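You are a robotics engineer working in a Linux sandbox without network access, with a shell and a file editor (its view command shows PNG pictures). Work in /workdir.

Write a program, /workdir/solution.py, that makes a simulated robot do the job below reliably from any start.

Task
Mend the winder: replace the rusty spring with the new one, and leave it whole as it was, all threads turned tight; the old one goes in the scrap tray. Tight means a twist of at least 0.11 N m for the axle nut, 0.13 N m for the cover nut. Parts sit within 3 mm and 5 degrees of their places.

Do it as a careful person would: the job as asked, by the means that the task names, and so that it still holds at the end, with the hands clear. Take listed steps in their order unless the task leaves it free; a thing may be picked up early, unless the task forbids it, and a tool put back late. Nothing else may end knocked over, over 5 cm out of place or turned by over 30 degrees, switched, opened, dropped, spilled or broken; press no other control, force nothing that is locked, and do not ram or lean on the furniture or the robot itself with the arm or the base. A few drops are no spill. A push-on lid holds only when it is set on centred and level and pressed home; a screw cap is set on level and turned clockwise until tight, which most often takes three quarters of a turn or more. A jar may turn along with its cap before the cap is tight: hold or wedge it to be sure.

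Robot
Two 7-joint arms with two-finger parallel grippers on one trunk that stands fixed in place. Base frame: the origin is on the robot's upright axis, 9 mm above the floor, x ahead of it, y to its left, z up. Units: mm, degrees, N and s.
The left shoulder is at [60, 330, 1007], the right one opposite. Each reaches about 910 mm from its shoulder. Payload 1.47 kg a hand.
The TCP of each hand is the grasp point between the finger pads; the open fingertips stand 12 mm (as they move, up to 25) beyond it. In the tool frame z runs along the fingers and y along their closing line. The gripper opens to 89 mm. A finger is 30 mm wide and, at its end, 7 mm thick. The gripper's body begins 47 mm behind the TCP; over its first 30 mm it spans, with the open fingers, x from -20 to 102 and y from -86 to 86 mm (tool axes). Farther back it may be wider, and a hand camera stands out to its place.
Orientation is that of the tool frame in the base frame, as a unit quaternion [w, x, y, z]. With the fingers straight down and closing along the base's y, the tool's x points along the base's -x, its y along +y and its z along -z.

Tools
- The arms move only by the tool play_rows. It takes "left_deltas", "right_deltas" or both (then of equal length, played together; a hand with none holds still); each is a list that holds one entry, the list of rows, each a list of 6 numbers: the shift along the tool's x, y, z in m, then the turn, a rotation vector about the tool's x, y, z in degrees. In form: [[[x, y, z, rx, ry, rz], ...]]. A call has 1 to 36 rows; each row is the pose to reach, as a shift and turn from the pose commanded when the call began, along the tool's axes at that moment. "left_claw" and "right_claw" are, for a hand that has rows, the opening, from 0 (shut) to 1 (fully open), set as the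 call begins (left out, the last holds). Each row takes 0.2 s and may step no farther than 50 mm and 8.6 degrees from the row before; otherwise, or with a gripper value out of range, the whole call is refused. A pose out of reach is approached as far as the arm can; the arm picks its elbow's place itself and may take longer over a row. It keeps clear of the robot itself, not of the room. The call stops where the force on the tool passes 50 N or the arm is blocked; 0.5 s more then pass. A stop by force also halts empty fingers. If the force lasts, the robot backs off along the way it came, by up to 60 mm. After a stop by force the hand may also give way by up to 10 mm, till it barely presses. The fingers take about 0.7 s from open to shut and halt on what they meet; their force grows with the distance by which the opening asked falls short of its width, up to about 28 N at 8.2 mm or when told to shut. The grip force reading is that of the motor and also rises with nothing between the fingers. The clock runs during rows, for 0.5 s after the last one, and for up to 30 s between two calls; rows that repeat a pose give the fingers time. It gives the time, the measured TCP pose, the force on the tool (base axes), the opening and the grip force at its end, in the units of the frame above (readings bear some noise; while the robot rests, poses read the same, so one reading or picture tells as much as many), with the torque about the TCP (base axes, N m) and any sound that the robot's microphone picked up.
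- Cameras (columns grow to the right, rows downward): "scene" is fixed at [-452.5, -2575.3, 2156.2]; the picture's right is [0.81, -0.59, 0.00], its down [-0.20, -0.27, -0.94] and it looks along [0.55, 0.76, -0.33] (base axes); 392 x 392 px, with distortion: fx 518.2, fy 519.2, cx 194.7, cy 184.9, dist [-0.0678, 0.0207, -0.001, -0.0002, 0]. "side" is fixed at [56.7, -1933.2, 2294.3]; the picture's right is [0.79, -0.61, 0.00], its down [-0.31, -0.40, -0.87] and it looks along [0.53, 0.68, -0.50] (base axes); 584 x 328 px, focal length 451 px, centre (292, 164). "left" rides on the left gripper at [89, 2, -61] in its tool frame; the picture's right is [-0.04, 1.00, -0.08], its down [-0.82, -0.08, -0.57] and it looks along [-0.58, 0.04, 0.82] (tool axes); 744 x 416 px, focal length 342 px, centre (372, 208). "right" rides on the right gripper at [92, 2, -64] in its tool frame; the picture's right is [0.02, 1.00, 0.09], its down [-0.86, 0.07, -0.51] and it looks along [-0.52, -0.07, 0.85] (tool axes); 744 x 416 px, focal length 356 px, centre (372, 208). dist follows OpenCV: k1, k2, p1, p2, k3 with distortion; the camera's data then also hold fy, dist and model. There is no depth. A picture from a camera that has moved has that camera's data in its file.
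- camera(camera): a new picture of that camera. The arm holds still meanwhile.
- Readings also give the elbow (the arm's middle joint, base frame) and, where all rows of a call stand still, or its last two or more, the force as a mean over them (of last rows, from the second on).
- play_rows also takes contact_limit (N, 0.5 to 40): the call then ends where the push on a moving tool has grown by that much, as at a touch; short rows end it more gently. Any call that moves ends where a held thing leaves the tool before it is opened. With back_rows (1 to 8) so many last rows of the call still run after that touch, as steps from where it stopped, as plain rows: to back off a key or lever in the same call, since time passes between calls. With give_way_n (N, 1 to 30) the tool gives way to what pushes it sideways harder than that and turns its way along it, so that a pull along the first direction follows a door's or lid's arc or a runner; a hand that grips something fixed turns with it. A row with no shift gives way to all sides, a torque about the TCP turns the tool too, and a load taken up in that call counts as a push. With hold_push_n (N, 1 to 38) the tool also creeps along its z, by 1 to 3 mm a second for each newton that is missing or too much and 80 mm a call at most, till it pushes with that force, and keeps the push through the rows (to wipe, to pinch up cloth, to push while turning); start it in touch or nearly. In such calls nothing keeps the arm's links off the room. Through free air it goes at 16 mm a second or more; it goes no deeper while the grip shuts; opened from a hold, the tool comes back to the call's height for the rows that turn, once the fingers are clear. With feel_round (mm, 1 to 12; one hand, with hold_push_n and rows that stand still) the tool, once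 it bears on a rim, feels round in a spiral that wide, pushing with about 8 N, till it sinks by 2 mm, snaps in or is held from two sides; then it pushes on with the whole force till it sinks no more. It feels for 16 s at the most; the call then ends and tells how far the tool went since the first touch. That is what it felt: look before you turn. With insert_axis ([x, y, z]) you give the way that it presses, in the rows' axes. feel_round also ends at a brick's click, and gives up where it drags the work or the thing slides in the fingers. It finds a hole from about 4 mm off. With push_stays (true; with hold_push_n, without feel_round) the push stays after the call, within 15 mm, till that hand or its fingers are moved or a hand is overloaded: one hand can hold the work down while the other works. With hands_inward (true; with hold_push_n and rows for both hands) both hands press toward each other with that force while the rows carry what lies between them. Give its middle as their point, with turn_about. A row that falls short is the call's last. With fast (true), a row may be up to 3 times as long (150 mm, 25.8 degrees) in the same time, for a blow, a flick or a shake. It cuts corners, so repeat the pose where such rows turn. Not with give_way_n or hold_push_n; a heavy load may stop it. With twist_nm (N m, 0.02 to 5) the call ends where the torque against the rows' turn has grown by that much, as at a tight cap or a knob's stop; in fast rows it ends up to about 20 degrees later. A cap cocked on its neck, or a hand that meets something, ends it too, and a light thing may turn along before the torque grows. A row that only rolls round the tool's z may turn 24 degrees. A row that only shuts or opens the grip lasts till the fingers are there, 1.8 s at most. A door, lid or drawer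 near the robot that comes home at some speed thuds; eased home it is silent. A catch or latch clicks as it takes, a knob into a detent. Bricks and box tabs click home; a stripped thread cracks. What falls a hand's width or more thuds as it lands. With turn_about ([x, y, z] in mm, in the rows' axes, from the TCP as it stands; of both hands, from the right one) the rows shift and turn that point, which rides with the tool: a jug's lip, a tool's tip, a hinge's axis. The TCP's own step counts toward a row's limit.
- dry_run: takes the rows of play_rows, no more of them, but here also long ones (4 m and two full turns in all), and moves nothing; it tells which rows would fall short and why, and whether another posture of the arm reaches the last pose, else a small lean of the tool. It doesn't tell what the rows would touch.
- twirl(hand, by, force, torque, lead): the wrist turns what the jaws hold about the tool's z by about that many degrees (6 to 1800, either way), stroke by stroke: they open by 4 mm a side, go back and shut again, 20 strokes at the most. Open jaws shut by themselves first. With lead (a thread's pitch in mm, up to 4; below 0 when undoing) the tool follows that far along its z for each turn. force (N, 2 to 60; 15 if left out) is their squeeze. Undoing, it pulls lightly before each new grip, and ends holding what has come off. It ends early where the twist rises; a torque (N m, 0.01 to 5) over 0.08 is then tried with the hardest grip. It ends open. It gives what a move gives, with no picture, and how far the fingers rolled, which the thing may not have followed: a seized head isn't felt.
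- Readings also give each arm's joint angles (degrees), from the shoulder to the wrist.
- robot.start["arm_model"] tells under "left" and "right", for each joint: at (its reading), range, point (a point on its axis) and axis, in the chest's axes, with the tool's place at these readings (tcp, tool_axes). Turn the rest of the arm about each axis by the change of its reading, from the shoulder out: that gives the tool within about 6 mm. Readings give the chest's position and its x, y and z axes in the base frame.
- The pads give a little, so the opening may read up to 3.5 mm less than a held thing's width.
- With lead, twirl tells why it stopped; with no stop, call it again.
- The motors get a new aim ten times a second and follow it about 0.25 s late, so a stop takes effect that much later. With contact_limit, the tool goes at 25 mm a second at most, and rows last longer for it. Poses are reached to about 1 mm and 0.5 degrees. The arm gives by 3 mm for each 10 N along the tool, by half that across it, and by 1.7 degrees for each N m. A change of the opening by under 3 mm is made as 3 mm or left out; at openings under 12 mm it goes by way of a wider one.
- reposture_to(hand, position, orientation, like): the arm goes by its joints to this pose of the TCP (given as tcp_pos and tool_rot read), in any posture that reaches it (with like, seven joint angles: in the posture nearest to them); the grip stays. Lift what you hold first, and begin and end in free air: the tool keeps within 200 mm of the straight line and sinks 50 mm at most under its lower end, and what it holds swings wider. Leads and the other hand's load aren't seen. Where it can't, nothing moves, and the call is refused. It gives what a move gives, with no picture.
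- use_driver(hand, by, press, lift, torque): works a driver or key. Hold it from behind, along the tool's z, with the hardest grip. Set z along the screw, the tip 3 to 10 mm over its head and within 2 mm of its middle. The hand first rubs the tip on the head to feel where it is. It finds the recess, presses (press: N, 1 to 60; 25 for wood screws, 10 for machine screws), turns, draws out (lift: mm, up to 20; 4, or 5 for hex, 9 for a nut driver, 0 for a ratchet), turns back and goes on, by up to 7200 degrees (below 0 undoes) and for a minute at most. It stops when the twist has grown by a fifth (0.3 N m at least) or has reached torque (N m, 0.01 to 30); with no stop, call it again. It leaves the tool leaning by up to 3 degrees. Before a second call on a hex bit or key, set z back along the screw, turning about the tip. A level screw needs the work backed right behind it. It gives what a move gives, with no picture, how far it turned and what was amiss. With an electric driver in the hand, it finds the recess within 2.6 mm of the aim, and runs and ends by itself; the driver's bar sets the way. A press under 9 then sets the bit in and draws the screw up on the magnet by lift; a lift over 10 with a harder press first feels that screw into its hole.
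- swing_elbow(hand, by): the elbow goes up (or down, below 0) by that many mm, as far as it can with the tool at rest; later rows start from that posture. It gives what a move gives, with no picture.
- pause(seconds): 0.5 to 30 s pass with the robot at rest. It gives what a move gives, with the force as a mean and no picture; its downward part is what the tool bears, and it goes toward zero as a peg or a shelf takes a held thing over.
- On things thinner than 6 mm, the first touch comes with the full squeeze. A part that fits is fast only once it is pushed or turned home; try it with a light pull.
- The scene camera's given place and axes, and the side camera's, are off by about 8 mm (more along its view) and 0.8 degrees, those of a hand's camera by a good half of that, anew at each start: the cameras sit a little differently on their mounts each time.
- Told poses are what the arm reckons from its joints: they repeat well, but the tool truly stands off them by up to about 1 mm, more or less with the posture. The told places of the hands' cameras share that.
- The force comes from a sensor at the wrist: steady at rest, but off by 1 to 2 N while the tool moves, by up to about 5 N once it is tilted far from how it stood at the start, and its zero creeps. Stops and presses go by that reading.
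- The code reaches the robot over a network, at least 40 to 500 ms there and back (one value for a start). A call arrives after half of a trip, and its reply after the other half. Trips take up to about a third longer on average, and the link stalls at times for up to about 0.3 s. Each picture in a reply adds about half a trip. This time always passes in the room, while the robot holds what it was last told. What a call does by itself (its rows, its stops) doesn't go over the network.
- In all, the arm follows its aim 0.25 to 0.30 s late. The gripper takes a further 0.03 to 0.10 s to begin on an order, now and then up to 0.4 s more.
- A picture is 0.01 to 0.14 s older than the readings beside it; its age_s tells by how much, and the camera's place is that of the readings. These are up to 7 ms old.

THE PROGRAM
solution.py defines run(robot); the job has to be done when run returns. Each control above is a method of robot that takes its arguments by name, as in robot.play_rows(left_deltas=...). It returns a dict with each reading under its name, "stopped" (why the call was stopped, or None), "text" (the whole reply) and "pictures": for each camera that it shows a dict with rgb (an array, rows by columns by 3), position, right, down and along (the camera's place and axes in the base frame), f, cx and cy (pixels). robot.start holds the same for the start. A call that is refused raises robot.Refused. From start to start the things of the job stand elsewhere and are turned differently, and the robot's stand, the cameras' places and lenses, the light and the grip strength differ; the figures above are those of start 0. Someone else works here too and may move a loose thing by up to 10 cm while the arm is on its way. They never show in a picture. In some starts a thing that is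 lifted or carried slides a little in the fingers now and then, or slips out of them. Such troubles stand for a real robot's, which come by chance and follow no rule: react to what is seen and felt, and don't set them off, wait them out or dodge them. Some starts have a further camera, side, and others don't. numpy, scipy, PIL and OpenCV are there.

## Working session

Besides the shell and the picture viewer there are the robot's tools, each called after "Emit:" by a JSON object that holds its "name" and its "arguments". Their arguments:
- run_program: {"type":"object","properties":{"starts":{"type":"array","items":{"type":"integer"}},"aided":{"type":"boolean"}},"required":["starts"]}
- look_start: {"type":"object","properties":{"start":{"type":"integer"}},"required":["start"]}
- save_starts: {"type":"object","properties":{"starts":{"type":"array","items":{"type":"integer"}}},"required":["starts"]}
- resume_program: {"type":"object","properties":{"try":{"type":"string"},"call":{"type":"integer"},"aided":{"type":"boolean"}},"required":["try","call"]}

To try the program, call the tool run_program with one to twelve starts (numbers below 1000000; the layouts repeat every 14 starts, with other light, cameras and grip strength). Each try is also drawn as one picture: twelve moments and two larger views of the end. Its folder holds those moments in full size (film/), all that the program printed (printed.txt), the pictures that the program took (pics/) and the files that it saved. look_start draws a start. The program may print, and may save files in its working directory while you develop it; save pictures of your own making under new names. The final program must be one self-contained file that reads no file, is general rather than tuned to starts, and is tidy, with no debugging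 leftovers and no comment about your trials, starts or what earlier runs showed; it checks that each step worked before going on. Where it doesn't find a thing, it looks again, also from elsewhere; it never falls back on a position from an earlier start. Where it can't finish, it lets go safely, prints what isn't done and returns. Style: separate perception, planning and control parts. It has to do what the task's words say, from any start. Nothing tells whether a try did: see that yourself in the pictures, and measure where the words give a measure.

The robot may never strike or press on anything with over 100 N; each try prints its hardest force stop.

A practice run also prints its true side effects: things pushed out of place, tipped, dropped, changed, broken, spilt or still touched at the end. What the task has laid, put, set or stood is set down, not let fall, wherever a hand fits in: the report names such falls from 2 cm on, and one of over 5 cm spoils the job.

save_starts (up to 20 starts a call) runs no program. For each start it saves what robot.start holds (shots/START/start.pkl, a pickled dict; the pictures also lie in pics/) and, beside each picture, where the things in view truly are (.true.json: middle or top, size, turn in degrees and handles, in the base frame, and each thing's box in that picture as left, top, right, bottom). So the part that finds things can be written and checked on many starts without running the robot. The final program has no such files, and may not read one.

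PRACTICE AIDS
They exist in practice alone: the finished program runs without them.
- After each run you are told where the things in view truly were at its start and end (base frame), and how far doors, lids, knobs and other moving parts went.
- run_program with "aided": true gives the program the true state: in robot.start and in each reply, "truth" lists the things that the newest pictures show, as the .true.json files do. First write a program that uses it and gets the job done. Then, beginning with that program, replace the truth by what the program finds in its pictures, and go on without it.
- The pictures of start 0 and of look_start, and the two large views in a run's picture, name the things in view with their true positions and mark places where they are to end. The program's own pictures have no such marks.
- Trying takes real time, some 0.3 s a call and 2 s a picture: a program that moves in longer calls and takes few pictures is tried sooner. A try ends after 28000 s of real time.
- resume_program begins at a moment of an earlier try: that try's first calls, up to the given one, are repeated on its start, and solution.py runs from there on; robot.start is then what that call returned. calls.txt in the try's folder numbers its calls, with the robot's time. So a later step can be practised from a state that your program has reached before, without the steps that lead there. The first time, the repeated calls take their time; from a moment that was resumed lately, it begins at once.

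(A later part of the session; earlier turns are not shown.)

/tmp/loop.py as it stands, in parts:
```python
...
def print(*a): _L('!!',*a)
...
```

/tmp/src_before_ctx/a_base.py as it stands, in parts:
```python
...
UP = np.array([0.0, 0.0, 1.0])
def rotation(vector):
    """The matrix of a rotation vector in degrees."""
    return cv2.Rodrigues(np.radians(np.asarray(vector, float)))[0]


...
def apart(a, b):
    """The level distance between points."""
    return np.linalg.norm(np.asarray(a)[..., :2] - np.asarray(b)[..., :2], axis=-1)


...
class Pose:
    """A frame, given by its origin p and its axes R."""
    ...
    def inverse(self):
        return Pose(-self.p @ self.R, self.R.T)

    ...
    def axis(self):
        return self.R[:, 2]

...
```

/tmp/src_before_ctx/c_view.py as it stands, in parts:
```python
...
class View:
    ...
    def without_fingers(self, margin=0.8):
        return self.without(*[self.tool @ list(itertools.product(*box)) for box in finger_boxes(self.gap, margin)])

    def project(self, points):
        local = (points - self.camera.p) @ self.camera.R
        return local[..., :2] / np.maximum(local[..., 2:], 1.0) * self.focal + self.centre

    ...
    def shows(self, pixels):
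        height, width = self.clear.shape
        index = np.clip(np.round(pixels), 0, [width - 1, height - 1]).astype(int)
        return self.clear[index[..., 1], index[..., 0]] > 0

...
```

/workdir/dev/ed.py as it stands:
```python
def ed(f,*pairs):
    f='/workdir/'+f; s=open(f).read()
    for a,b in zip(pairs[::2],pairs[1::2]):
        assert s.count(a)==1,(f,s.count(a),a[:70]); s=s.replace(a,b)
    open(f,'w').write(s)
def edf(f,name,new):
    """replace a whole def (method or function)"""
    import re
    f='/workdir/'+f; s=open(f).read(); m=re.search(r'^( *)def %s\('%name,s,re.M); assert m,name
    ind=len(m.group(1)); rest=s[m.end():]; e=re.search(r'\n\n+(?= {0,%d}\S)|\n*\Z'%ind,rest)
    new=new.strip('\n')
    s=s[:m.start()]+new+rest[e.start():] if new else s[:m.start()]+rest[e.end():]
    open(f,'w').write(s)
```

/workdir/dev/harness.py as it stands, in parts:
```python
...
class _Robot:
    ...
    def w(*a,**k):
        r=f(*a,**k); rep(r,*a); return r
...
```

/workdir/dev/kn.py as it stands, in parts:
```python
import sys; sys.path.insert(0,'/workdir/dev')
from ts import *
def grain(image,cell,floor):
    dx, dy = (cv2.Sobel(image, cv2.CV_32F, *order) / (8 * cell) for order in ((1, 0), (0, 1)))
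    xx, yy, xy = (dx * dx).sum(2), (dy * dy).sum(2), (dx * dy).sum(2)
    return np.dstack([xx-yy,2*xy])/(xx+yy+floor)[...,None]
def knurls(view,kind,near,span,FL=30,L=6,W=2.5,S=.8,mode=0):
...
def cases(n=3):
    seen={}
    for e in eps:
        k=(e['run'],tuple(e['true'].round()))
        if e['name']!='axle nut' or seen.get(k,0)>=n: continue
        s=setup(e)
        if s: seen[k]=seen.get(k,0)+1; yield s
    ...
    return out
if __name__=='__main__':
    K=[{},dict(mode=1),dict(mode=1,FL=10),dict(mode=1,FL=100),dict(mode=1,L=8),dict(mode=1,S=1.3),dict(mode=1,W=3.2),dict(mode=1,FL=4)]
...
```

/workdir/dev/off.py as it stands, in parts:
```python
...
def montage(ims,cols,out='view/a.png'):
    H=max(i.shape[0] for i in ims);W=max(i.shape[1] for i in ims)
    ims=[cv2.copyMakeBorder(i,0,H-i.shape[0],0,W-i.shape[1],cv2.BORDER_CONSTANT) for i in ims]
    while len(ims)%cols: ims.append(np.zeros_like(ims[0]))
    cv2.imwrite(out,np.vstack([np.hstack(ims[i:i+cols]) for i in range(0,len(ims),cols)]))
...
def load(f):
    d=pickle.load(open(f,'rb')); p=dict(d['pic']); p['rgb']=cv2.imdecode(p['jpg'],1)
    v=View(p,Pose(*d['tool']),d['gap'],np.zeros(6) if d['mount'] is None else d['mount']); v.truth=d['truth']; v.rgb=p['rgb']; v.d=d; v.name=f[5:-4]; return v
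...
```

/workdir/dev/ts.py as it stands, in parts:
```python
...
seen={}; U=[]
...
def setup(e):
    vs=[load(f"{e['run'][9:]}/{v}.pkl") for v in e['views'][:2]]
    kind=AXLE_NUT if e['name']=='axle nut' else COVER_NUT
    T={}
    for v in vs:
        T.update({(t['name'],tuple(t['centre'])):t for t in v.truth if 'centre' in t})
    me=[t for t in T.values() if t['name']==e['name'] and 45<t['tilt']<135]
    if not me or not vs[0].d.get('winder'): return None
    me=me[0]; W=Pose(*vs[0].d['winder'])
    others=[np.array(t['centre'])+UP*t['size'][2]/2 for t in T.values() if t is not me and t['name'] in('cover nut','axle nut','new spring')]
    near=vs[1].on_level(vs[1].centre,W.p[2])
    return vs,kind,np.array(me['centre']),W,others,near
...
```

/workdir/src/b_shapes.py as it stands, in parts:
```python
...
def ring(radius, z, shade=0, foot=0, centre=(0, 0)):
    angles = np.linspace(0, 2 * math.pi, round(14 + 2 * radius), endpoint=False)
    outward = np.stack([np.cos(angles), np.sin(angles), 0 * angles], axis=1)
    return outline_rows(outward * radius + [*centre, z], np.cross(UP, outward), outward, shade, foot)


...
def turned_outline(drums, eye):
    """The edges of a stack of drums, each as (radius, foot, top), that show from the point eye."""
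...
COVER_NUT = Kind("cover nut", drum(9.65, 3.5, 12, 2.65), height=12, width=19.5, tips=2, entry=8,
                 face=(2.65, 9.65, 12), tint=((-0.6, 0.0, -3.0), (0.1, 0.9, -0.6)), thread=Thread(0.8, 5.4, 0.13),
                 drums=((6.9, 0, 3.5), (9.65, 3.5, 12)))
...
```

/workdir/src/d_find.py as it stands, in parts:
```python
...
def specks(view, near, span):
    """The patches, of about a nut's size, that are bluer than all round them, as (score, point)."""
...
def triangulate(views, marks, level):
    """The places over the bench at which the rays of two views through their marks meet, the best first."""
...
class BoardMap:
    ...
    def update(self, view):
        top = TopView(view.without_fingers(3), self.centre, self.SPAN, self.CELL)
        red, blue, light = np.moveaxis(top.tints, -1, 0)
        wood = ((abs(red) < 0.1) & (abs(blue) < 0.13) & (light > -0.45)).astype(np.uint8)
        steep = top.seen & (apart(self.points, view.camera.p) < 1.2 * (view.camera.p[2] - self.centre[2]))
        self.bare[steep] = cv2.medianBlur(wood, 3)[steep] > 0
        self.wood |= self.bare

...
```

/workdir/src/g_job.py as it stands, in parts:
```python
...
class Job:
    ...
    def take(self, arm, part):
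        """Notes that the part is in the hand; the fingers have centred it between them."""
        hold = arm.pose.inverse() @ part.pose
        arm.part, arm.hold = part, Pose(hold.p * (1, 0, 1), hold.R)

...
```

```bash
cd /workdir && cat > dev/al.py <<'EOF'
import sys; sys.path.insert(0,'/workdir/dev')
from kn import *
def parts_of(kind,eye):
    half=np.mean(kind.drums[-1][1:]); drums=np.array(kind.drums)-(0,half,half)
    e=eye/np.linalg.norm(eye); r=drums[1,0]
    band=np.vstack([ring(r,z) for z in(-2,0,2)]); band[:,3:6]=UP; band=band[band[:,6:9]@e>.45]
    bore=ring(kind.face[0],drums[1,2] if e[2]>0 else drums[0,1])
    return turned_outline(drums,eye),band,bore[:len(bore)*int(abs(e[2])>.2)]
def corr(g,v,o,P,c,R):
    """alignment of outline o at pose P, for pixel shifts within R"""
    if not len(o): return np.zeros((2*R+1,)*2,np.float32)
    p=v.project(P@o[:,:3]); t=v.project(P@(o[:,:3]+.2*o[:,3:6]))-p; a=2*np.arctan2(t[:,1],t[:,0]); K=30
    k=np.zeros((2*K+1,2*K+1,2),np.float32); q=np.clip(np.round(p-c).astype(int)+K,0,2*K)
    np.add.at(k,(q[:,1],q[:,0]),-np.c_[np.cos(a),np.sin(a)]/len(o))
    return cv2.matchTemplate(g,k,cv2.TM_CCORR)
ORI=[rotation(UP*b)@rotation((0,l,0)) for l in (90,72,54) for b in range(0,360,10)]
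def tile(vs,G,kind,mid,span=12,zs=np.arange(-10,11,1.5),R=24):
    st=np.arange(-span,span+.1,.7); pts=np.stack(np.meshgrid(st,st,zs),-1).reshape(-1,3)+mid
    cs=[np.round(v.project(mid)).astype(int) for v in vs]
    if not all(v.shows(c) for v,c in zip(vs,cs)): return []
    gs=[g[c[1]+100-R-30:c[1]+101+R+30,c[0]+100-R-30:c[0]+101+R+30].copy() for g,c in zip(G,cs)]
    ix=[np.round(v.project(pts)-v.project(mid)).astype(int) for v in vs]; ok=np.all([(abs(i)<=R).all(1) for i in ix],0)
    pts=pts[ok]; ix=[(i[ok,1]+R)*(2*R+1)+i[ok,0]+R for i in ix]; out=[]
    for O in ORI:
        P=Pose(mid,O); M=[[corr(g,v,o,P,c,R) for o in parts_of(kind,P.inverse()@v.camera.p)] for v,g,c in zip(vs,gs,cs)]
        s=sum((.6*m[0]+.3*m[1]+.1*m[2]).ravel()[i] for m,i in zip(M,ix))/len(vs); b=s.argmax()
        out.append((s[b],Pose(pts[b],O),np.array([[x.ravel()[i[b]] for x in m] for m,i in zip(M,ix)])))
    return sorted(out,key=lambda o:-o[0])
def fields(vs,FL=10): return [np.pad(grain(v.image,1,FL)*v.clear[...,None],((100,100),(100,100),(0,0))) for v in vs]
def job(s):
    vs,kind,c,W,others,near=s; vs=[v.without_fingers() for v in vs]; G=fields(vs)
    t=tile(vs,G,kind,c)
    if not t: return None
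    ms=triangulate(vs,[specks(v,near+UP*10,190) for v in vs],near[2])[:8]+triangulate(vs,[knurls(v,kind,near+UP*28,150) for v in vs],near[2])[:8]
    f=[o for m in ms if apart(m,c)>28 for o in tile(vs,G,kind,m)[:1]]; f=max(f,key=lambda o:o[0]) if f else t[-1]
    flip=next(o for o in t if o[1].axis[:2]@t[0][1].axis[:2]<0)
    ims=[]
    for o in (t[0],f):
        v=vs[0]; x,y=v.project(o[1].p); im=cv2.resize(cv2.getRectSubPix(v.rgb[...,::-1].copy(),(60,60),(float(x),float(y))),(150,150),interpolation=cv2.INTER_CUBIC)
        pr=parts_of(kind,o[1].inverse()@v.camera.p)
        for q in v.project(o[1]@np.vstack([pr[0],pr[2]])[:,:3]): im[int((q[1]-y+30)*2.5),int((q[0]-x+30)*2.5)]=(0,255,0) if o is t[0] else (0,0,255)
        cv2.putText(im,'%.2f'%o[0],(2,12),0,.45,(0,0,255),1); ims.append(im)
    return '%s T %.2f d%.1f l%.0f %s flip %.2f F %.2f %s'%(vs[0].name[1:].replace('_start','_'),t[0][0],np.linalg.norm(t[0][1].p-c),t[0][1].lean,t[0][2].mean(0),flip[0],f[0],f[2].mean(0)),ims
if __name__=='__main__':
    ims=[]
    with Pool(2) as p:
        for r in p.imap(job,cases(2)):
            if r: print(r[0],flush=True); ims+=r[1]
    montage(ims,10)
EOF
time OMP_NUM_THREADS=1 timeout 570 python dev/al.py
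```

```text
21_6/v037 T 0.45 d4.9 l90 [0.46 0.57 0.  ] flip 0.45 F 0.41 [0.58 0.16 0.12]
21_6/v043 T 0.47 d4.5 l90 [ 0.49  0.6  -0.04] flip 0.46 F 0.40 [ 0.57  0.21 -0.  ]
22_21/v066 T 0.49 d2.3 l90 [0.52 0.59 0.  ] flip 0.45 F 0.24 [0.18 0.36 0.19]
23_0/v111 T 0.40 d7.6 l90 [0.33 0.56 0.34] flip 0.35 F 0.59 [0.7  0.39 0.53]
23_0/v114 T 0.46 d4.5 l90 [0.45 0.55 0.29] flip 0.37 F 0.43 [0.47 0.44 0.17]
23_11/v079 T 0.46 d2.5 l54 [ 0.63 -0.01  0.8 ] flip 0.30 F 0.42 [0.62 0.11 0.15]
23_11/v082 T 0.47 d3.0 l54 [ 0.65 -0.02  0.87] flip 0.27 F 0.40 [0.54 0.21 0.16]
23_11/v109 T 0.41 d5.5 l90 [0.47 0.45 0.  ] flip 0.40 F 0.46 [ 0.81 -0.26  0.54]
23_11/v113 T 0.45 d7.6 l90 [0.49 0.53 0.  ] flip 0.39 F 0.39 [0.55 0.19 0.03]
23_4/v061 T 0.34 d1.2 l90 [0.32 0.45 0.16] flip 0.29 F 0.51 [0.5  0.54 0.53]
27_0/v048 T 0.43 d3.0 l90 [0.37 0.64 0.11] flip 0.43 F 0.55 [0.55 0.5  0.68]
27_0/v054 T 0.49 d4.1 l72 [0.42 0.66 0.44] flip 0.46 F 0.54 [0.58 0.44 0.58]
27_0/v057 T 0.47 d2.0 l90 [0.44 0.56 0.35] flip 0.41 F 0.52 [0.56 0.46 0.47]
27_0/v059 T 0.49 d0.9 l90 [0.47 0.61 0.27] flip 0.47 F 0.54 [0.56 0.5  0.58]
27_0/v068 T 0.55 d0.9 l90 [0.51 0.63 0.56] flip 0.51 F 0.54 [0.61 0.43 0.41]
27_2/v091 T 0.26 d8.5 l54 [0.2  0.42 0.11] flip 0.26 F 0.43 [ 0.7  -0.02  0.14]
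27_2/v094 T 0.54 d2.6 l54 [0.72 0.07 0.86] flip 0.29 F 0.48 [0.55 0.39 0.31]
27_4/v090 T 0.53 d5.4 l72 [0.61 0.32 0.64] flip 0.28 F 0.37 [0.36 0.45 0.15]
27_4/v094 T 0.50 d1.2 l72 [0.56 0.39 0.5 ] flip 0.29 F 0.36 [0.36 0.44 0.09]
27_7/v115 T 0.53 d4.1 l90 [0.44 0.63 0.78] flip 0.48 F 0.59 [0.74 0.41 0.2 ]
27_7/v119 T 0.49 d1.5 l90 [0.46 0.65 0.19] flip 0.48 F 0.57 [0.59 0.5  0.63]
27_7/v122 T 0.44 d3.3 l90 [0.42 0.58 0.15] flip 0.40 F 0.38 [0.42 0.37 0.17]
46_4009/v001 T 0.37 d4.3 l90 [0.3  0.51 0.41] flip 0.31 F 0.33 [0.35 0.35 0.18]
46_4009/v004 T 0.35 d1.8 l90 [0.35 0.48 0.  ] flip 0.33 F 0.36 [0.34 0.26 0.8 ]
real	3m30.665s
user	5m34.090s
sys	0m0.934s
```

View /workdir/view/a.png

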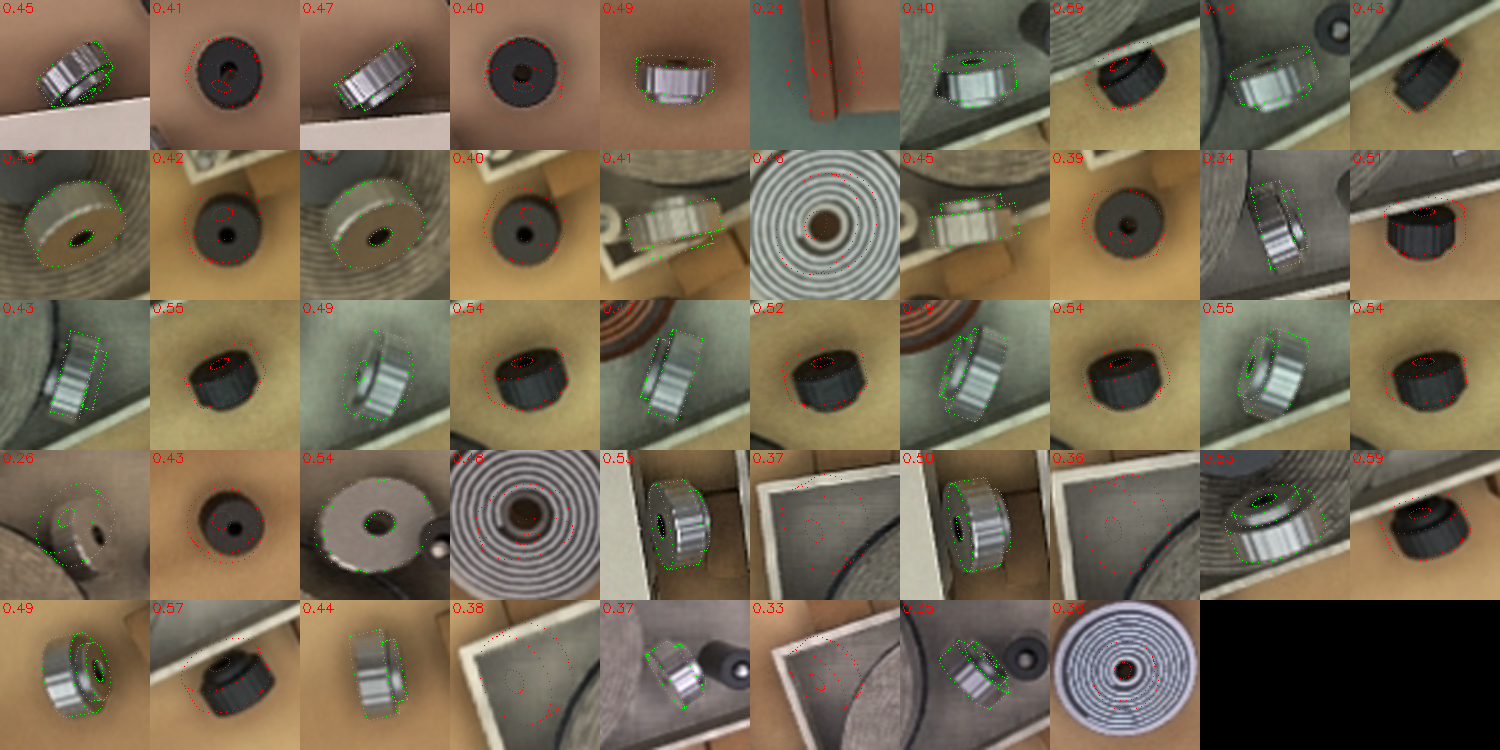

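```bash
cd /workdir && cp -r src dev/src_v2x && cat > dev/tl.py <<'EOF'
import sys; sys.path.insert(0,'/workdir/dev')
from ts import *
PAR=dict(FL=10,ch=0.,nb=3,bw=1,th=.45)
def grain(image, faint):
    dx, dy = (cv2.Sobel(image, cv2.CV_32F, *order) / 8 for order in ((1, 0), (0, 1)))
    xx, yy, xy = (dx * dx).sum(2), (dy * dy).sum(2), (dx * dy).sum(2)
    return np.dstack([xx - yy, 2 * xy]) / (xx + yy + faint)[..., None]
def nut_lines(kind):
    """place, tangent, and the normals of the two faces that meet there"""
    (collar,foot,neck),(knob,_,top),bore=*kind.drums,kind.face[0]; ch=PAR['ch']
    def rim(r,z,a,b):
        o=ring(r,z); return np.c_[o[:,:6],a*o[:,6:9],np.tile(b*UP,(len(o),1))]
    rows=[rim(knob,top-ch,1,1),rim(knob,neck+ch,1,-1),rim(collar,foot,1,-1)]+[rim(bore,top,0,1),rim(bore,foot,0,-1)]*PAR['bw']
    for z in np.linspace(neck+2,top-2,PAR['nb']):
        o=rim(knob,z,1,0); o[:,3:6]=UP; rows.append(o)
    o=np.vstack(rows); o[:,2]-=(neck+top)/2; return o
def shown(o,kind,e):
    e=e/np.linalg.norm(e); knob,neck,top=kind.drums[1]; low=(neck-top)/2
    ok=np.maximum(o[:,6:9]@e,o[:,9:12]@e)>np.where(o[:,5]>.5,PAR['th'],.15)
    if e[2]>0: ok&=(o[:,2]>low-.1)|(apart(o[:,:3]+e*((low-o[:,2])/e[2])[:,None],(0,0))>knob)
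    return o[ok]
class Window:
    K=32
    def __init__(s,view,places):
        if not hasattr(view,'g'): view.g=grain(view.image,PAR['FL'])*view.clear[...,None]
        px=np.round(np.clip(view.project(places),0,view.clear.shape[::-1])).astype(int); s.view=view; s.seen=view.shows(px); c=px.min(0); size=np.ptp(px,axis=0)+1
        s.g=cv2.warpAffine(view.g,np.c_[np.eye(2),s.K-c],size+2*s.K); s.i=(px-c)@(1,size[0])
    def match(s,o,P):
        v=s.view; p=v.project(P@o[:,:3]); t=v.project(P@(o[:,:3]+.2*o[:,3:6]))-p; a=2*np.arctan2(t[:,1],t[:,0])
        k=np.zeros((2*s.K+1,2*s.K+1,2),np.float32); x,y=np.clip(np.round(p-v.project(P.p)).astype(int)+s.K,0,2*s.K).T
        np.add.at(k,(y,x),-np.c_[np.cos(a),np.sin(a)]/len(o))
        return cv2.matchTemplate(s.g,k,cv2.TM_CCORR).take(s.i)*s.seen
def scan(vs,kind,mid,span,step,oris,others,full=False):
    st=np.arange(-span,span+.01,step); zs=np.arange(-min(span,14),min(span,14)+.01,2*step)
    pl=mid+np.stack(np.meshgrid(st,st,zs),-1).reshape(-1,3); W=[Window(v,pl) for v in vs]; W=[w for w in W if w.seen.any()]; o=nut_lines(kind)
    n=sum(w.seen.astype(np.float32) for w in W); wt=((n>=2)/(n+PAR.get('pr',.6))*np.all([np.linalg.norm(pl-q,axis=1)>26 for q in others],0)) if W else 0
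    best=(0,Pose(mid),(0,90),0)
    if not np.any(wt): return best
    for b,l in oris:
        P=Pose(mid,rotation(UP*b)@rotation((0,l,0))); I=P.inverse()
        s=sum(w.match(shown(o,kind,I@w.view.camera.p),P) for w in W)*wt; i=s.argmax()
        if s[i]>best[0]: best=(s[i],Pose(pl[i],P.R),(b,l),n[i])
    return best
COARSE=list(itertools.product(range(0,360,20),(90,60)))
def refine(vs,kind,r,others):
    b=r[2][0]
    return scan(vs,kind,r[1].p,5,.5,list(itertools.product([b+f+d for f in(0,180) for d in(-12,-6,0,6,12)],(90,78,66,54))),others)
def merged():
    M={}
    for e in eps:
        M.setdefault((e['run'],e['name'],tuple(e['true'].round())),[]).append(e)
    return list(M.values())
def case(es,n=5):
    s=next(filter(None,map(setup,es)),None)
    if not s: return None
    _,kind,c,W,_,_=s; vs=[]; T={}
    for e in es:
        for f in e['views']:
            v=load(f"{e['run'][9:]}/{f}.pkl").without_fingers(); me=[t for t in v.truth if t['name']==kind.name and np.linalg.norm(t['centre']-c)<1.1]
            if me and len(vs)<n and all(apart(v.camera.p,u.camera.p)>25 for u in vs) and (not vs or me[0]['yaw']==yaw): vs.append(v); yaw=me[0]['yaw']; T.update({tuple(t['centre']):t for t in v.truth if t['name'] in('cover nut','axle nut','new spring') and t is not me[0]})
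    if len(vs)<2: return None
    return vs,kind,c,W,[np.array(t['centre'])+UP*t['size'][2]/2 for t in T.values()]
def crop(v,kind,r,col):
    x,y=v.project(r[1].p); im=cv2.resize(cv2.getRectSubPix(v.rgb[...,::-1].copy(),(60,60),(float(x),float(y))),(120,120),interpolation=cv2.INTER_CUBIC)
    o=shown(nut_lines(kind),kind,r[1].inverse()@v.camera.p)
    for q in v.project(r[1]@o[o[:,5]<.5,:3]): im[int(np.clip((q[1]-y+30)*2,0,119)),int(np.clip((q[0]-x+30)*2,0,119))]=col
    cv2.putText(im,'%.2f'%r[0],(2,12),0,.45,(0,0,255),1); return im
def job(es):
    s=case(es)
    if not s: return None
    vs,kind,c,W,others=s; t0=time.time()
    t=refine(vs,kind,scan(vs,kind,np.r_[c[:2]+(20,-15),W.p[2]+(12 if c[2]-W.p[2]<26 else 40)],30,1,COARSE,others),others)
    rs=[scan(vs,kind,np.r_[c[:2]+(x+20,y-15),W.p[2]+z],30,1,COARSE,others+[c]) for x in(-60,0,60) for y in(-60,0,60) for z in(12,40)]
    f=refine(vs,kind,max(rs,key=lambda r:r[0]),others+[c])
    mid=t[1]@(UP*(kind.height/2-np.mean(kind.drums[1][1:])))
    return '%s %s n%d T %.2f d%.1f l%.0f F %.2f n%d %.0fs'%(vs[0].name[1:].replace('_start','_'),kind.name[:1],t[3],t[0],np.linalg.norm(mid-c),t[1].lean,f[0],f[3],time.time()-t0),[crop(vs[0],kind,t,(0,255,0)),crop(vs[0],kind,f,(0,0,255))]
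if __name__=='__main__':
    ims=[]
    with Pool(2) as p:
        for r in p.imap(job,sorted(merged(),key=lambda es:es[0]['name'])):
            if r: print(r[0],flush=True); ims+=r[1]
    montage(ims,12)
EOF
time OMP_NUM_THREADS=1 timeout 570 python dev/tl.py | paste - -
```

```text
21_6/v037 a n5 T 0.51 d0.8 l90 F 0.30 n5 8s	22_21/v066 a n4 T 0.51 d0.5 l90 F 0.27 n4 8s
23_0/v111 a n5 T 0.42 d1.1 l90 F 0.32 n3 12s	23_11/v079 a n5 T 0.45 d1.3 l54 F 0.36 n5 13s
23_11/v109 a n5 T 0.49 d2.0 l90 F 0.32 n5 12s	23_4/v061 a n5 T 0.27 d41.4 l78 F 0.32 n4 11s
27_0/v048 a n4 T 0.45 d0.7 l90 F 0.31 n2 9s	27_0/v057 a n5 T 0.50 d1.6 l90 F 0.36 n5 11s
27_0/v068 a n3 T 0.46 d2.0 l90 F 0.34 n2 7s	27_2/v091 a n4 T 0.33 d52.3 l78 F 0.33 n4 12s
27_4/v090 a n5 T 0.52 d0.6 l66 F 0.31 n3 11s	27_7/v115 a n4 T 0.52 d0.8 l90 F 0.37 n4 9s
27_7/v119 a n5 T 0.52 d1.9 l90 F 0.33 n4 16s	46_4009/v001 a n5 T 0.36 d0.8 l90 F 0.33 n4 13s
21_3/v015 c n2 T 0.43 d0.9 l90 F 0.23 n2 5s	22_0/v015 c n2 T 0.40 d0.8 l90 F 0.28 n2 5s
22_1/v025 c n2 T 0.49 d5.9 l90 F 0.34 n2 5s	22_11/v015 c n2 T 0.46 d1.3 l90 F 0.28 n2 6s
22_11/v017 c n2 T 0.45 d3.0 l90 F 0.29 n2 5s	22_11/v028 c n2 T 0.47 d4.1 l90 F 0.31 n2 4s
22_21/v012 c n2 T 0.39 d2.4 l90 F 0.27 n2 6s	22_21/v034 c n2 T 0.45 d1.4 l90 F 0.31 n2 4s
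22_21/v036 c n2 T 0.47 d0.4 l90 F 0.31 n2 5s	22_4/v030 c n2 T 0.44 d0.9 l90 F 0.28 n2 5s
22_4/v054 c n3 T 0.50 d2.1 l90 F 0.21 n3 6s	22_9/v015 c n2 T 0.38 d5.5 l90 F 0.29 n2 6s
23_0/v012 c n3 T 0.47 d1.4 l90 F 0.21 n2 9s	23_0/v035 c n4 T 0.18 d44.2 l78 F 0.19 n4 12s
23_1/v038 c n3 T 0.47 d2.0 l90 F 0.40 n2 6s	23_11/v026 c n2 T 0.46 d7.8 l90 F 0.25 n2 5s
23_4/v019 c n5 T 0.53 d0.7 l90 F 0.30 n5 11s	23_7/v012 c n2 T 0.47 d0.5 l90 F 0.28 n2 5s
23_7/v029 c n2 T 0.46 d3.6 l90 F 0.29 n2 5s	23_7/v034 c n2 T 0.47 d4.7 l90 F 0.28 n2 4s
23_7/v036 c n4 T 0.53 d0.9 l90 F 0.23 n2 10s	27_0/v016 c n3 T 0.46 d4.3 l90 F 0.28 n3 8s
27_0/v028 c n2 T 0.43 d1.2 l90 F 0.32 n2 5s	27_11/v021 c n2 T 0.45 d3.6 l90 F 0.27 n2 5s
27_11/v032 c n2 T 0.46 d5.3 l90 F 0.27 n2 5s	27_11/v042 c n2 T 0.47 d3.0 l90 F 0.30 n2 6s
27_11/v053 c n2 T 0.45 d0.8 l90 F 0.41 n2 6s	27_2/v033 c n2 T 0.42 d0.7 l90 F 0.41 n2 6s
27_4/v021 c n2 T 0.46 d2.3 l90 F 0.28 n2 5s	27_4/v044 c n3 T 0.48 d0.6 l90 F 0.21 n3 7s
27_4/v047 c n2 T 0.46 d3.6 l90 F 0.26 n2 5s	27_7/v029 c n2 T 0.45 d3.5 l90 F 0.21 n2 5s
27_7/v038 c n3 T 0.50 d0.6 l90 F 0.26 n3 8s	27_7/v041 c n3 T 0.47 d2.5 l90 F 0.27 n3 8s
27_7/v044 c n5 T 0.49 d1.4 l90 F 0.28 n5 13s	27_9/v018 c n2 T 0.44 d2.6 l90 F 0.44 n2 5s
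36_231/v055 c n2 T 0.45 d3.1 l90 F 0.30 n2 5s	
real	3m16.849s
user	5m39.025s
sys	0m1.290s
```

View /workdir/view/a.png

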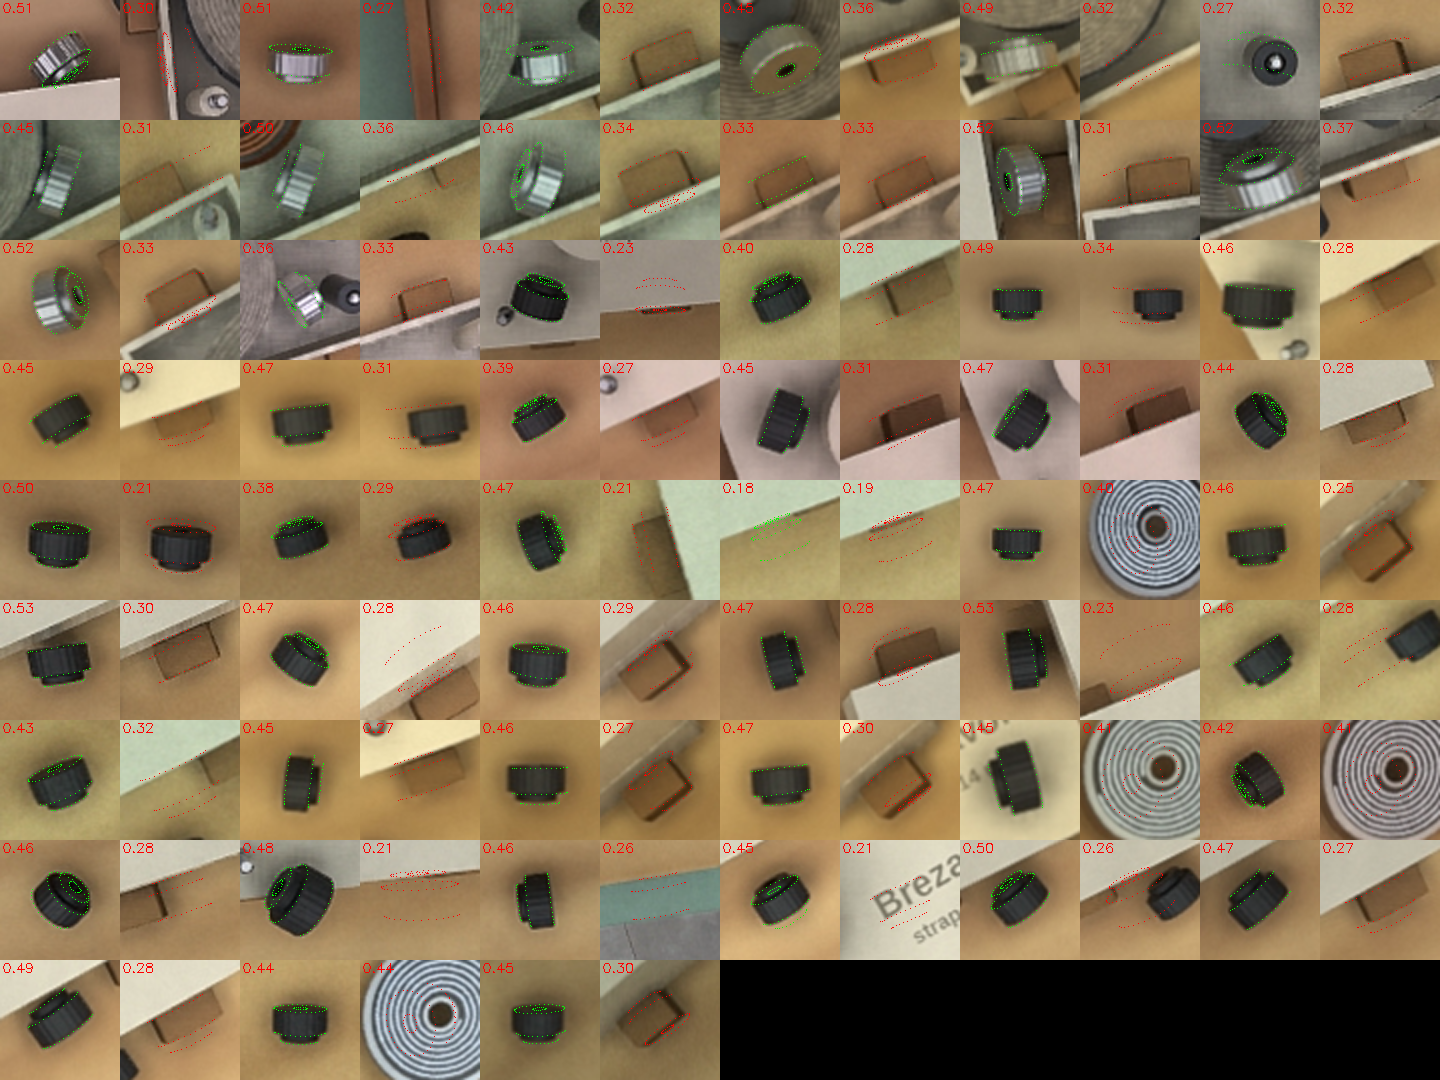

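```bash
cd /workdir && python - <<'EOF'
import sys; sys.path.insert(0,'dev')
from ed import *
ed('dev/tl.py',"if not hasattr(view,'g'): view.g=grain(view.image,PAR['FL'])*view.clear[...,None]",
"if getattr(view,'par',None)!=PAR:\n            g=grain(view.image,PAR['FL'])*view.clear[...,None]; view.g=g-PAR.get('hp',0)*cv2.GaussianBlur(g,(0,0),PAR.get('sg',6)); view.par=dict(PAR)")
EOF
cat > /tmp/sw.py <<'EOF'
import sys; sys.path.insert(0,'/workdir/dev')
from tl import *
P0=dict(PAR); V=eval(sys.argv[1])
def job(es):
    s=case(es)
    if not s or (s[1] is COVER_NUT and len(s[0])<3): return None
    vs,kind,c,W,others=s; PAR.clear(); PAR.update(P0,nb=5,hp=.5)
    rs=sorted([scan(vs,kind,np.r_[c[:2]+(x+20,y-15),W.p[2]+z],30,1,COARSE[::2],others+[c]) for x in(-60,0,60) for y in(-60,0,60) for z in(12,40)],key=lambda r:-r[0])[:4]
    out=[]
    for kw in V:
        PAR.clear(); PAR.update(P0,**kw)
        t=refine(vs,kind,scan(vs,kind,c,5,1,COARSE,[]),[])
        f=refine(vs,kind,max((scan(vs,kind,r[1].p,12,1,COARSE,others+[c]) for r in rs),key=lambda r:r[0]),others+[c])
        out.append((t[0],f[0],np.linalg.norm(t[1]@(UP*(kind.height/2-np.mean(kind.drums[1][1:])))-c)))
    return out
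with Pool(2) as p: R=np.array([r for r in p.map(job,sorted(merged(),key=lambda es:es[0]['name']),1) if r])
for i,kw in enumerate(V):
    T,F,d=R[:,i].T; m=np.median(T); print(kw,'med %.2f'%m,'T low',np.sort(T)[:7]/m,'F high',np.sort(F)[-4:]/m,'F med %.2f d %.1f %.1f'%(np.median(F)/m,np.median(d),np.percentile(d,85)))
EOF
time OMP_NUM_THREADS=1 timeout 570 python /tmp/sw.py "[{},dict(nb=6),dict(hp=1),dict(hp=1,nb=6),dict(hp=1,nb=6,sg=10),dict(hp=1,nb=6,sg=10,FL=4),dict(hp=1,nb=6,sg=10,FL=30),dict(hp=1,nb=6,sg=10,ch=.5),dict(hp=1,nb=6,sg=10,bw=2),dict(hp=1,nb=5,sg=10,th=-.1),dict(hp=1,nb=8,sg=10,th=.7),dict(hp=1.5,nb=6,sg=14)]"
```

```text
{} med 0.47 T low [0.37 0.66 0.79 0.88 0.9  0.91 0.96] F high [0.74 0.76 0.77 0.85] F med 0.65 d 1.6 2.6
{'nb': 6} med 0.48 T low [0.36 0.7  0.76 0.76 0.86 0.94 0.95] F high [0.67 0.67 0.75 0.89] F med 0.59 d 2.0 3.1
{'hp': 1} med 0.39 T low [0.41 0.77 0.88 0.89 0.91 0.91 0.92] F high [0.62 0.63 0.64 0.72] F med 0.57 d 1.3 2.2
{'hp': 1, 'nb': 6} med 0.38 T low [0.51 0.75 0.84 0.89 0.92 0.93 0.93] F high [0.69 0.69 0.7  0.71] F med 0.60 d 1.8 3.1
{'hp': 1, 'nb': 6, 'sg': 10} med 0.45 T low [0.45 0.71 0.77 0.83 0.86 0.91 0.93] F high [0.71 0.71 0.71 0.73] F med 0.63 d 1.8 2.8
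{'hp': 1, 'nb': 6, 'sg': 10, 'FL': 4} med 0.47 T low [0.45 0.7  0.75 0.83 0.86 0.91 0.92] F high [0.71 0.71 0.71 0.74] F med 0.65 d 1.8 2.5
{'hp': 1, 'nb': 6, 'sg': 10, 'FL': 30} med 0.40 T low [0.45 0.75 0.84 0.84 0.89 0.93 0.94] F high [0.71 0.71 0.72 0.77] F med 0.62 d 1.8 2.3
{'hp': 1, 'nb': 6, 'sg': 10, 'ch': 0.5} med 0.44 T low [0.44 0.73 0.82 0.82 0.85 0.9  0.9 ] F high [0.68 0.69 0.71 0.72] F med 0.62 d 1.4 2.1
{'hp': 1, 'nb': 6, 'sg': 10, 'bw': 2} med 0.44 T low [0.41 0.73 0.89 0.92 0.93 0.94 0.95] F high [0.71 0.73 0.73 0.75] F med 0.66 d 1.7 2.6
{'hp': 1, 'nb': 5, 'sg': 10, 'th': -0.1} med 0.40 T low [0.43 0.59 0.6  0.67 0.81 0.82 0.84] F high [0.89 0.91 0.92 0.94] F med 0.75 d 1.2 2.5
{'hp': 1, 'nb': 8, 'sg': 10, 'th': 0.7} med 0.45 T low [0.46 0.82 0.82 0.87 0.9  0.93 0.94] F high [0.72 0.74 0.76 0.83] F med 0.65 d 1.4 3.1
{'hp': 1.5, 'nb': 6, 'sg': 14} med 0.47 T low [0.46 0.68 0.76 0.81 0.82 0.9  0.9 ] F high [0.72 0.72 0.74 0.78] F med 0.65 d 1.8 2.7
real	5m46.427s
user	9m56.012s
sys	0m5.594s
```

```bash
cd /workdir && time OMP_NUM_THREADS=1 timeout 570 python /tmp/sw.py "[dict(dict(hp=1,ch=.4),**k) for k in [{},dict(sg=4),dict(sg=3),dict(th=.65),dict(th=.65,sg=4),dict(th=.65,sg=4,nb=4),dict(th=.65,sg=4,nb=4,FL=30),dict(th=.65,sg=4,nb=4,FL=80),dict(th=.65,sg=4,nb=4,bw=2),dict(th=.65,sg=4,nb=4,ch=0),dict(th=.65,sg=4,nb=2)]]" | sed "s/'//g"
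```

```text
{hp: 1, ch: 0.4} med 0.37 T low [0.42 0.8  0.89 0.9  0.9  0.93 0.94] F high [0.62 0.62 0.62 0.62] F med 0.57 d 1.2 2.7
{hp: 1, ch: 0.4, sg: 4} med 0.31 T low [0.42 0.81 0.84 0.86 0.87 0.87 0.93] F high [0.61 0.61 0.61 0.61] F med 0.55 d 1.4 2.2
{hp: 1, ch: 0.4, sg: 3} med 0.27 T low [0.47 0.79 0.82 0.83 0.83 0.84 0.93] F high [0.61 0.61 0.63 0.69] F med 0.53 d 1.2 2.2
{hp: 1, ch: 0.4, th: 0.65} med 0.38 T low [0.42 0.81 0.87 0.89 0.91 0.92 0.93] F high [0.6  0.61 0.61 0.63] F med 0.57 d 1.2 2.0
{hp: 1, ch: 0.4, th: 0.65, sg: 4} med 0.32 T low [0.43 0.81 0.82 0.85 0.88 0.9  0.91] F high [0.6  0.6  0.61 0.65] F med 0.56 d 1.2 2.2
{hp: 1, ch: 0.4, th: 0.65, sg: 4, nb: 4} med 0.32 T low [0.48 0.83 0.83 0.84 0.86 0.9  0.91] F high [0.6  0.6  0.6  0.62] F med 0.57 d 1.2 1.9
{hp: 1, ch: 0.4, th: 0.65, sg: 4, nb: 4, FL: 30} med 0.30 T low [0.46 0.83 0.84 0.85 0.88 0.9  0.9 ] F high [0.63 0.65 0.67 0.69] F med 0.57 d 1.2 2.1
{hp: 1, ch: 0.4, th: 0.65, sg: 4, nb: 4, FL: 80} med 0.27 T low [0.48 0.8  0.83 0.87 0.87 0.88 0.89] F high [0.72 0.77 0.77 0.8 ] F med 0.60 d 1.1 2.1
{hp: 1, ch: 0.4, th: 0.65, sg: 4, nb: 4, bw: 2} med 0.32 T low [0.44 0.78 0.81 0.84 0.86 0.87 0.92] F high [0.78 0.85 0.88 0.9 ] F med 0.60 d 1.2 2.1
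{hp: 1, ch: 0, th: 0.65, sg: 4, nb: 4} med 0.33 T low [0.47 0.77 0.81 0.81 0.86 0.89 0.9 ] F high [0.59 0.59 0.59 0.65] F med 0.56 d 1.4 2.1
{hp: 1, ch: 0.4, th: 0.65, sg: 4, nb: 2} med 0.33 T low [0.44 0.85 0.85 0.85 0.89 0.9  0.9 ] F high [0.6  0.6  0.62 0.67] F med 0.54 d 1.2 2.1
real	5m23.647s
user	9m0.394s
sys	0m5.161s
```

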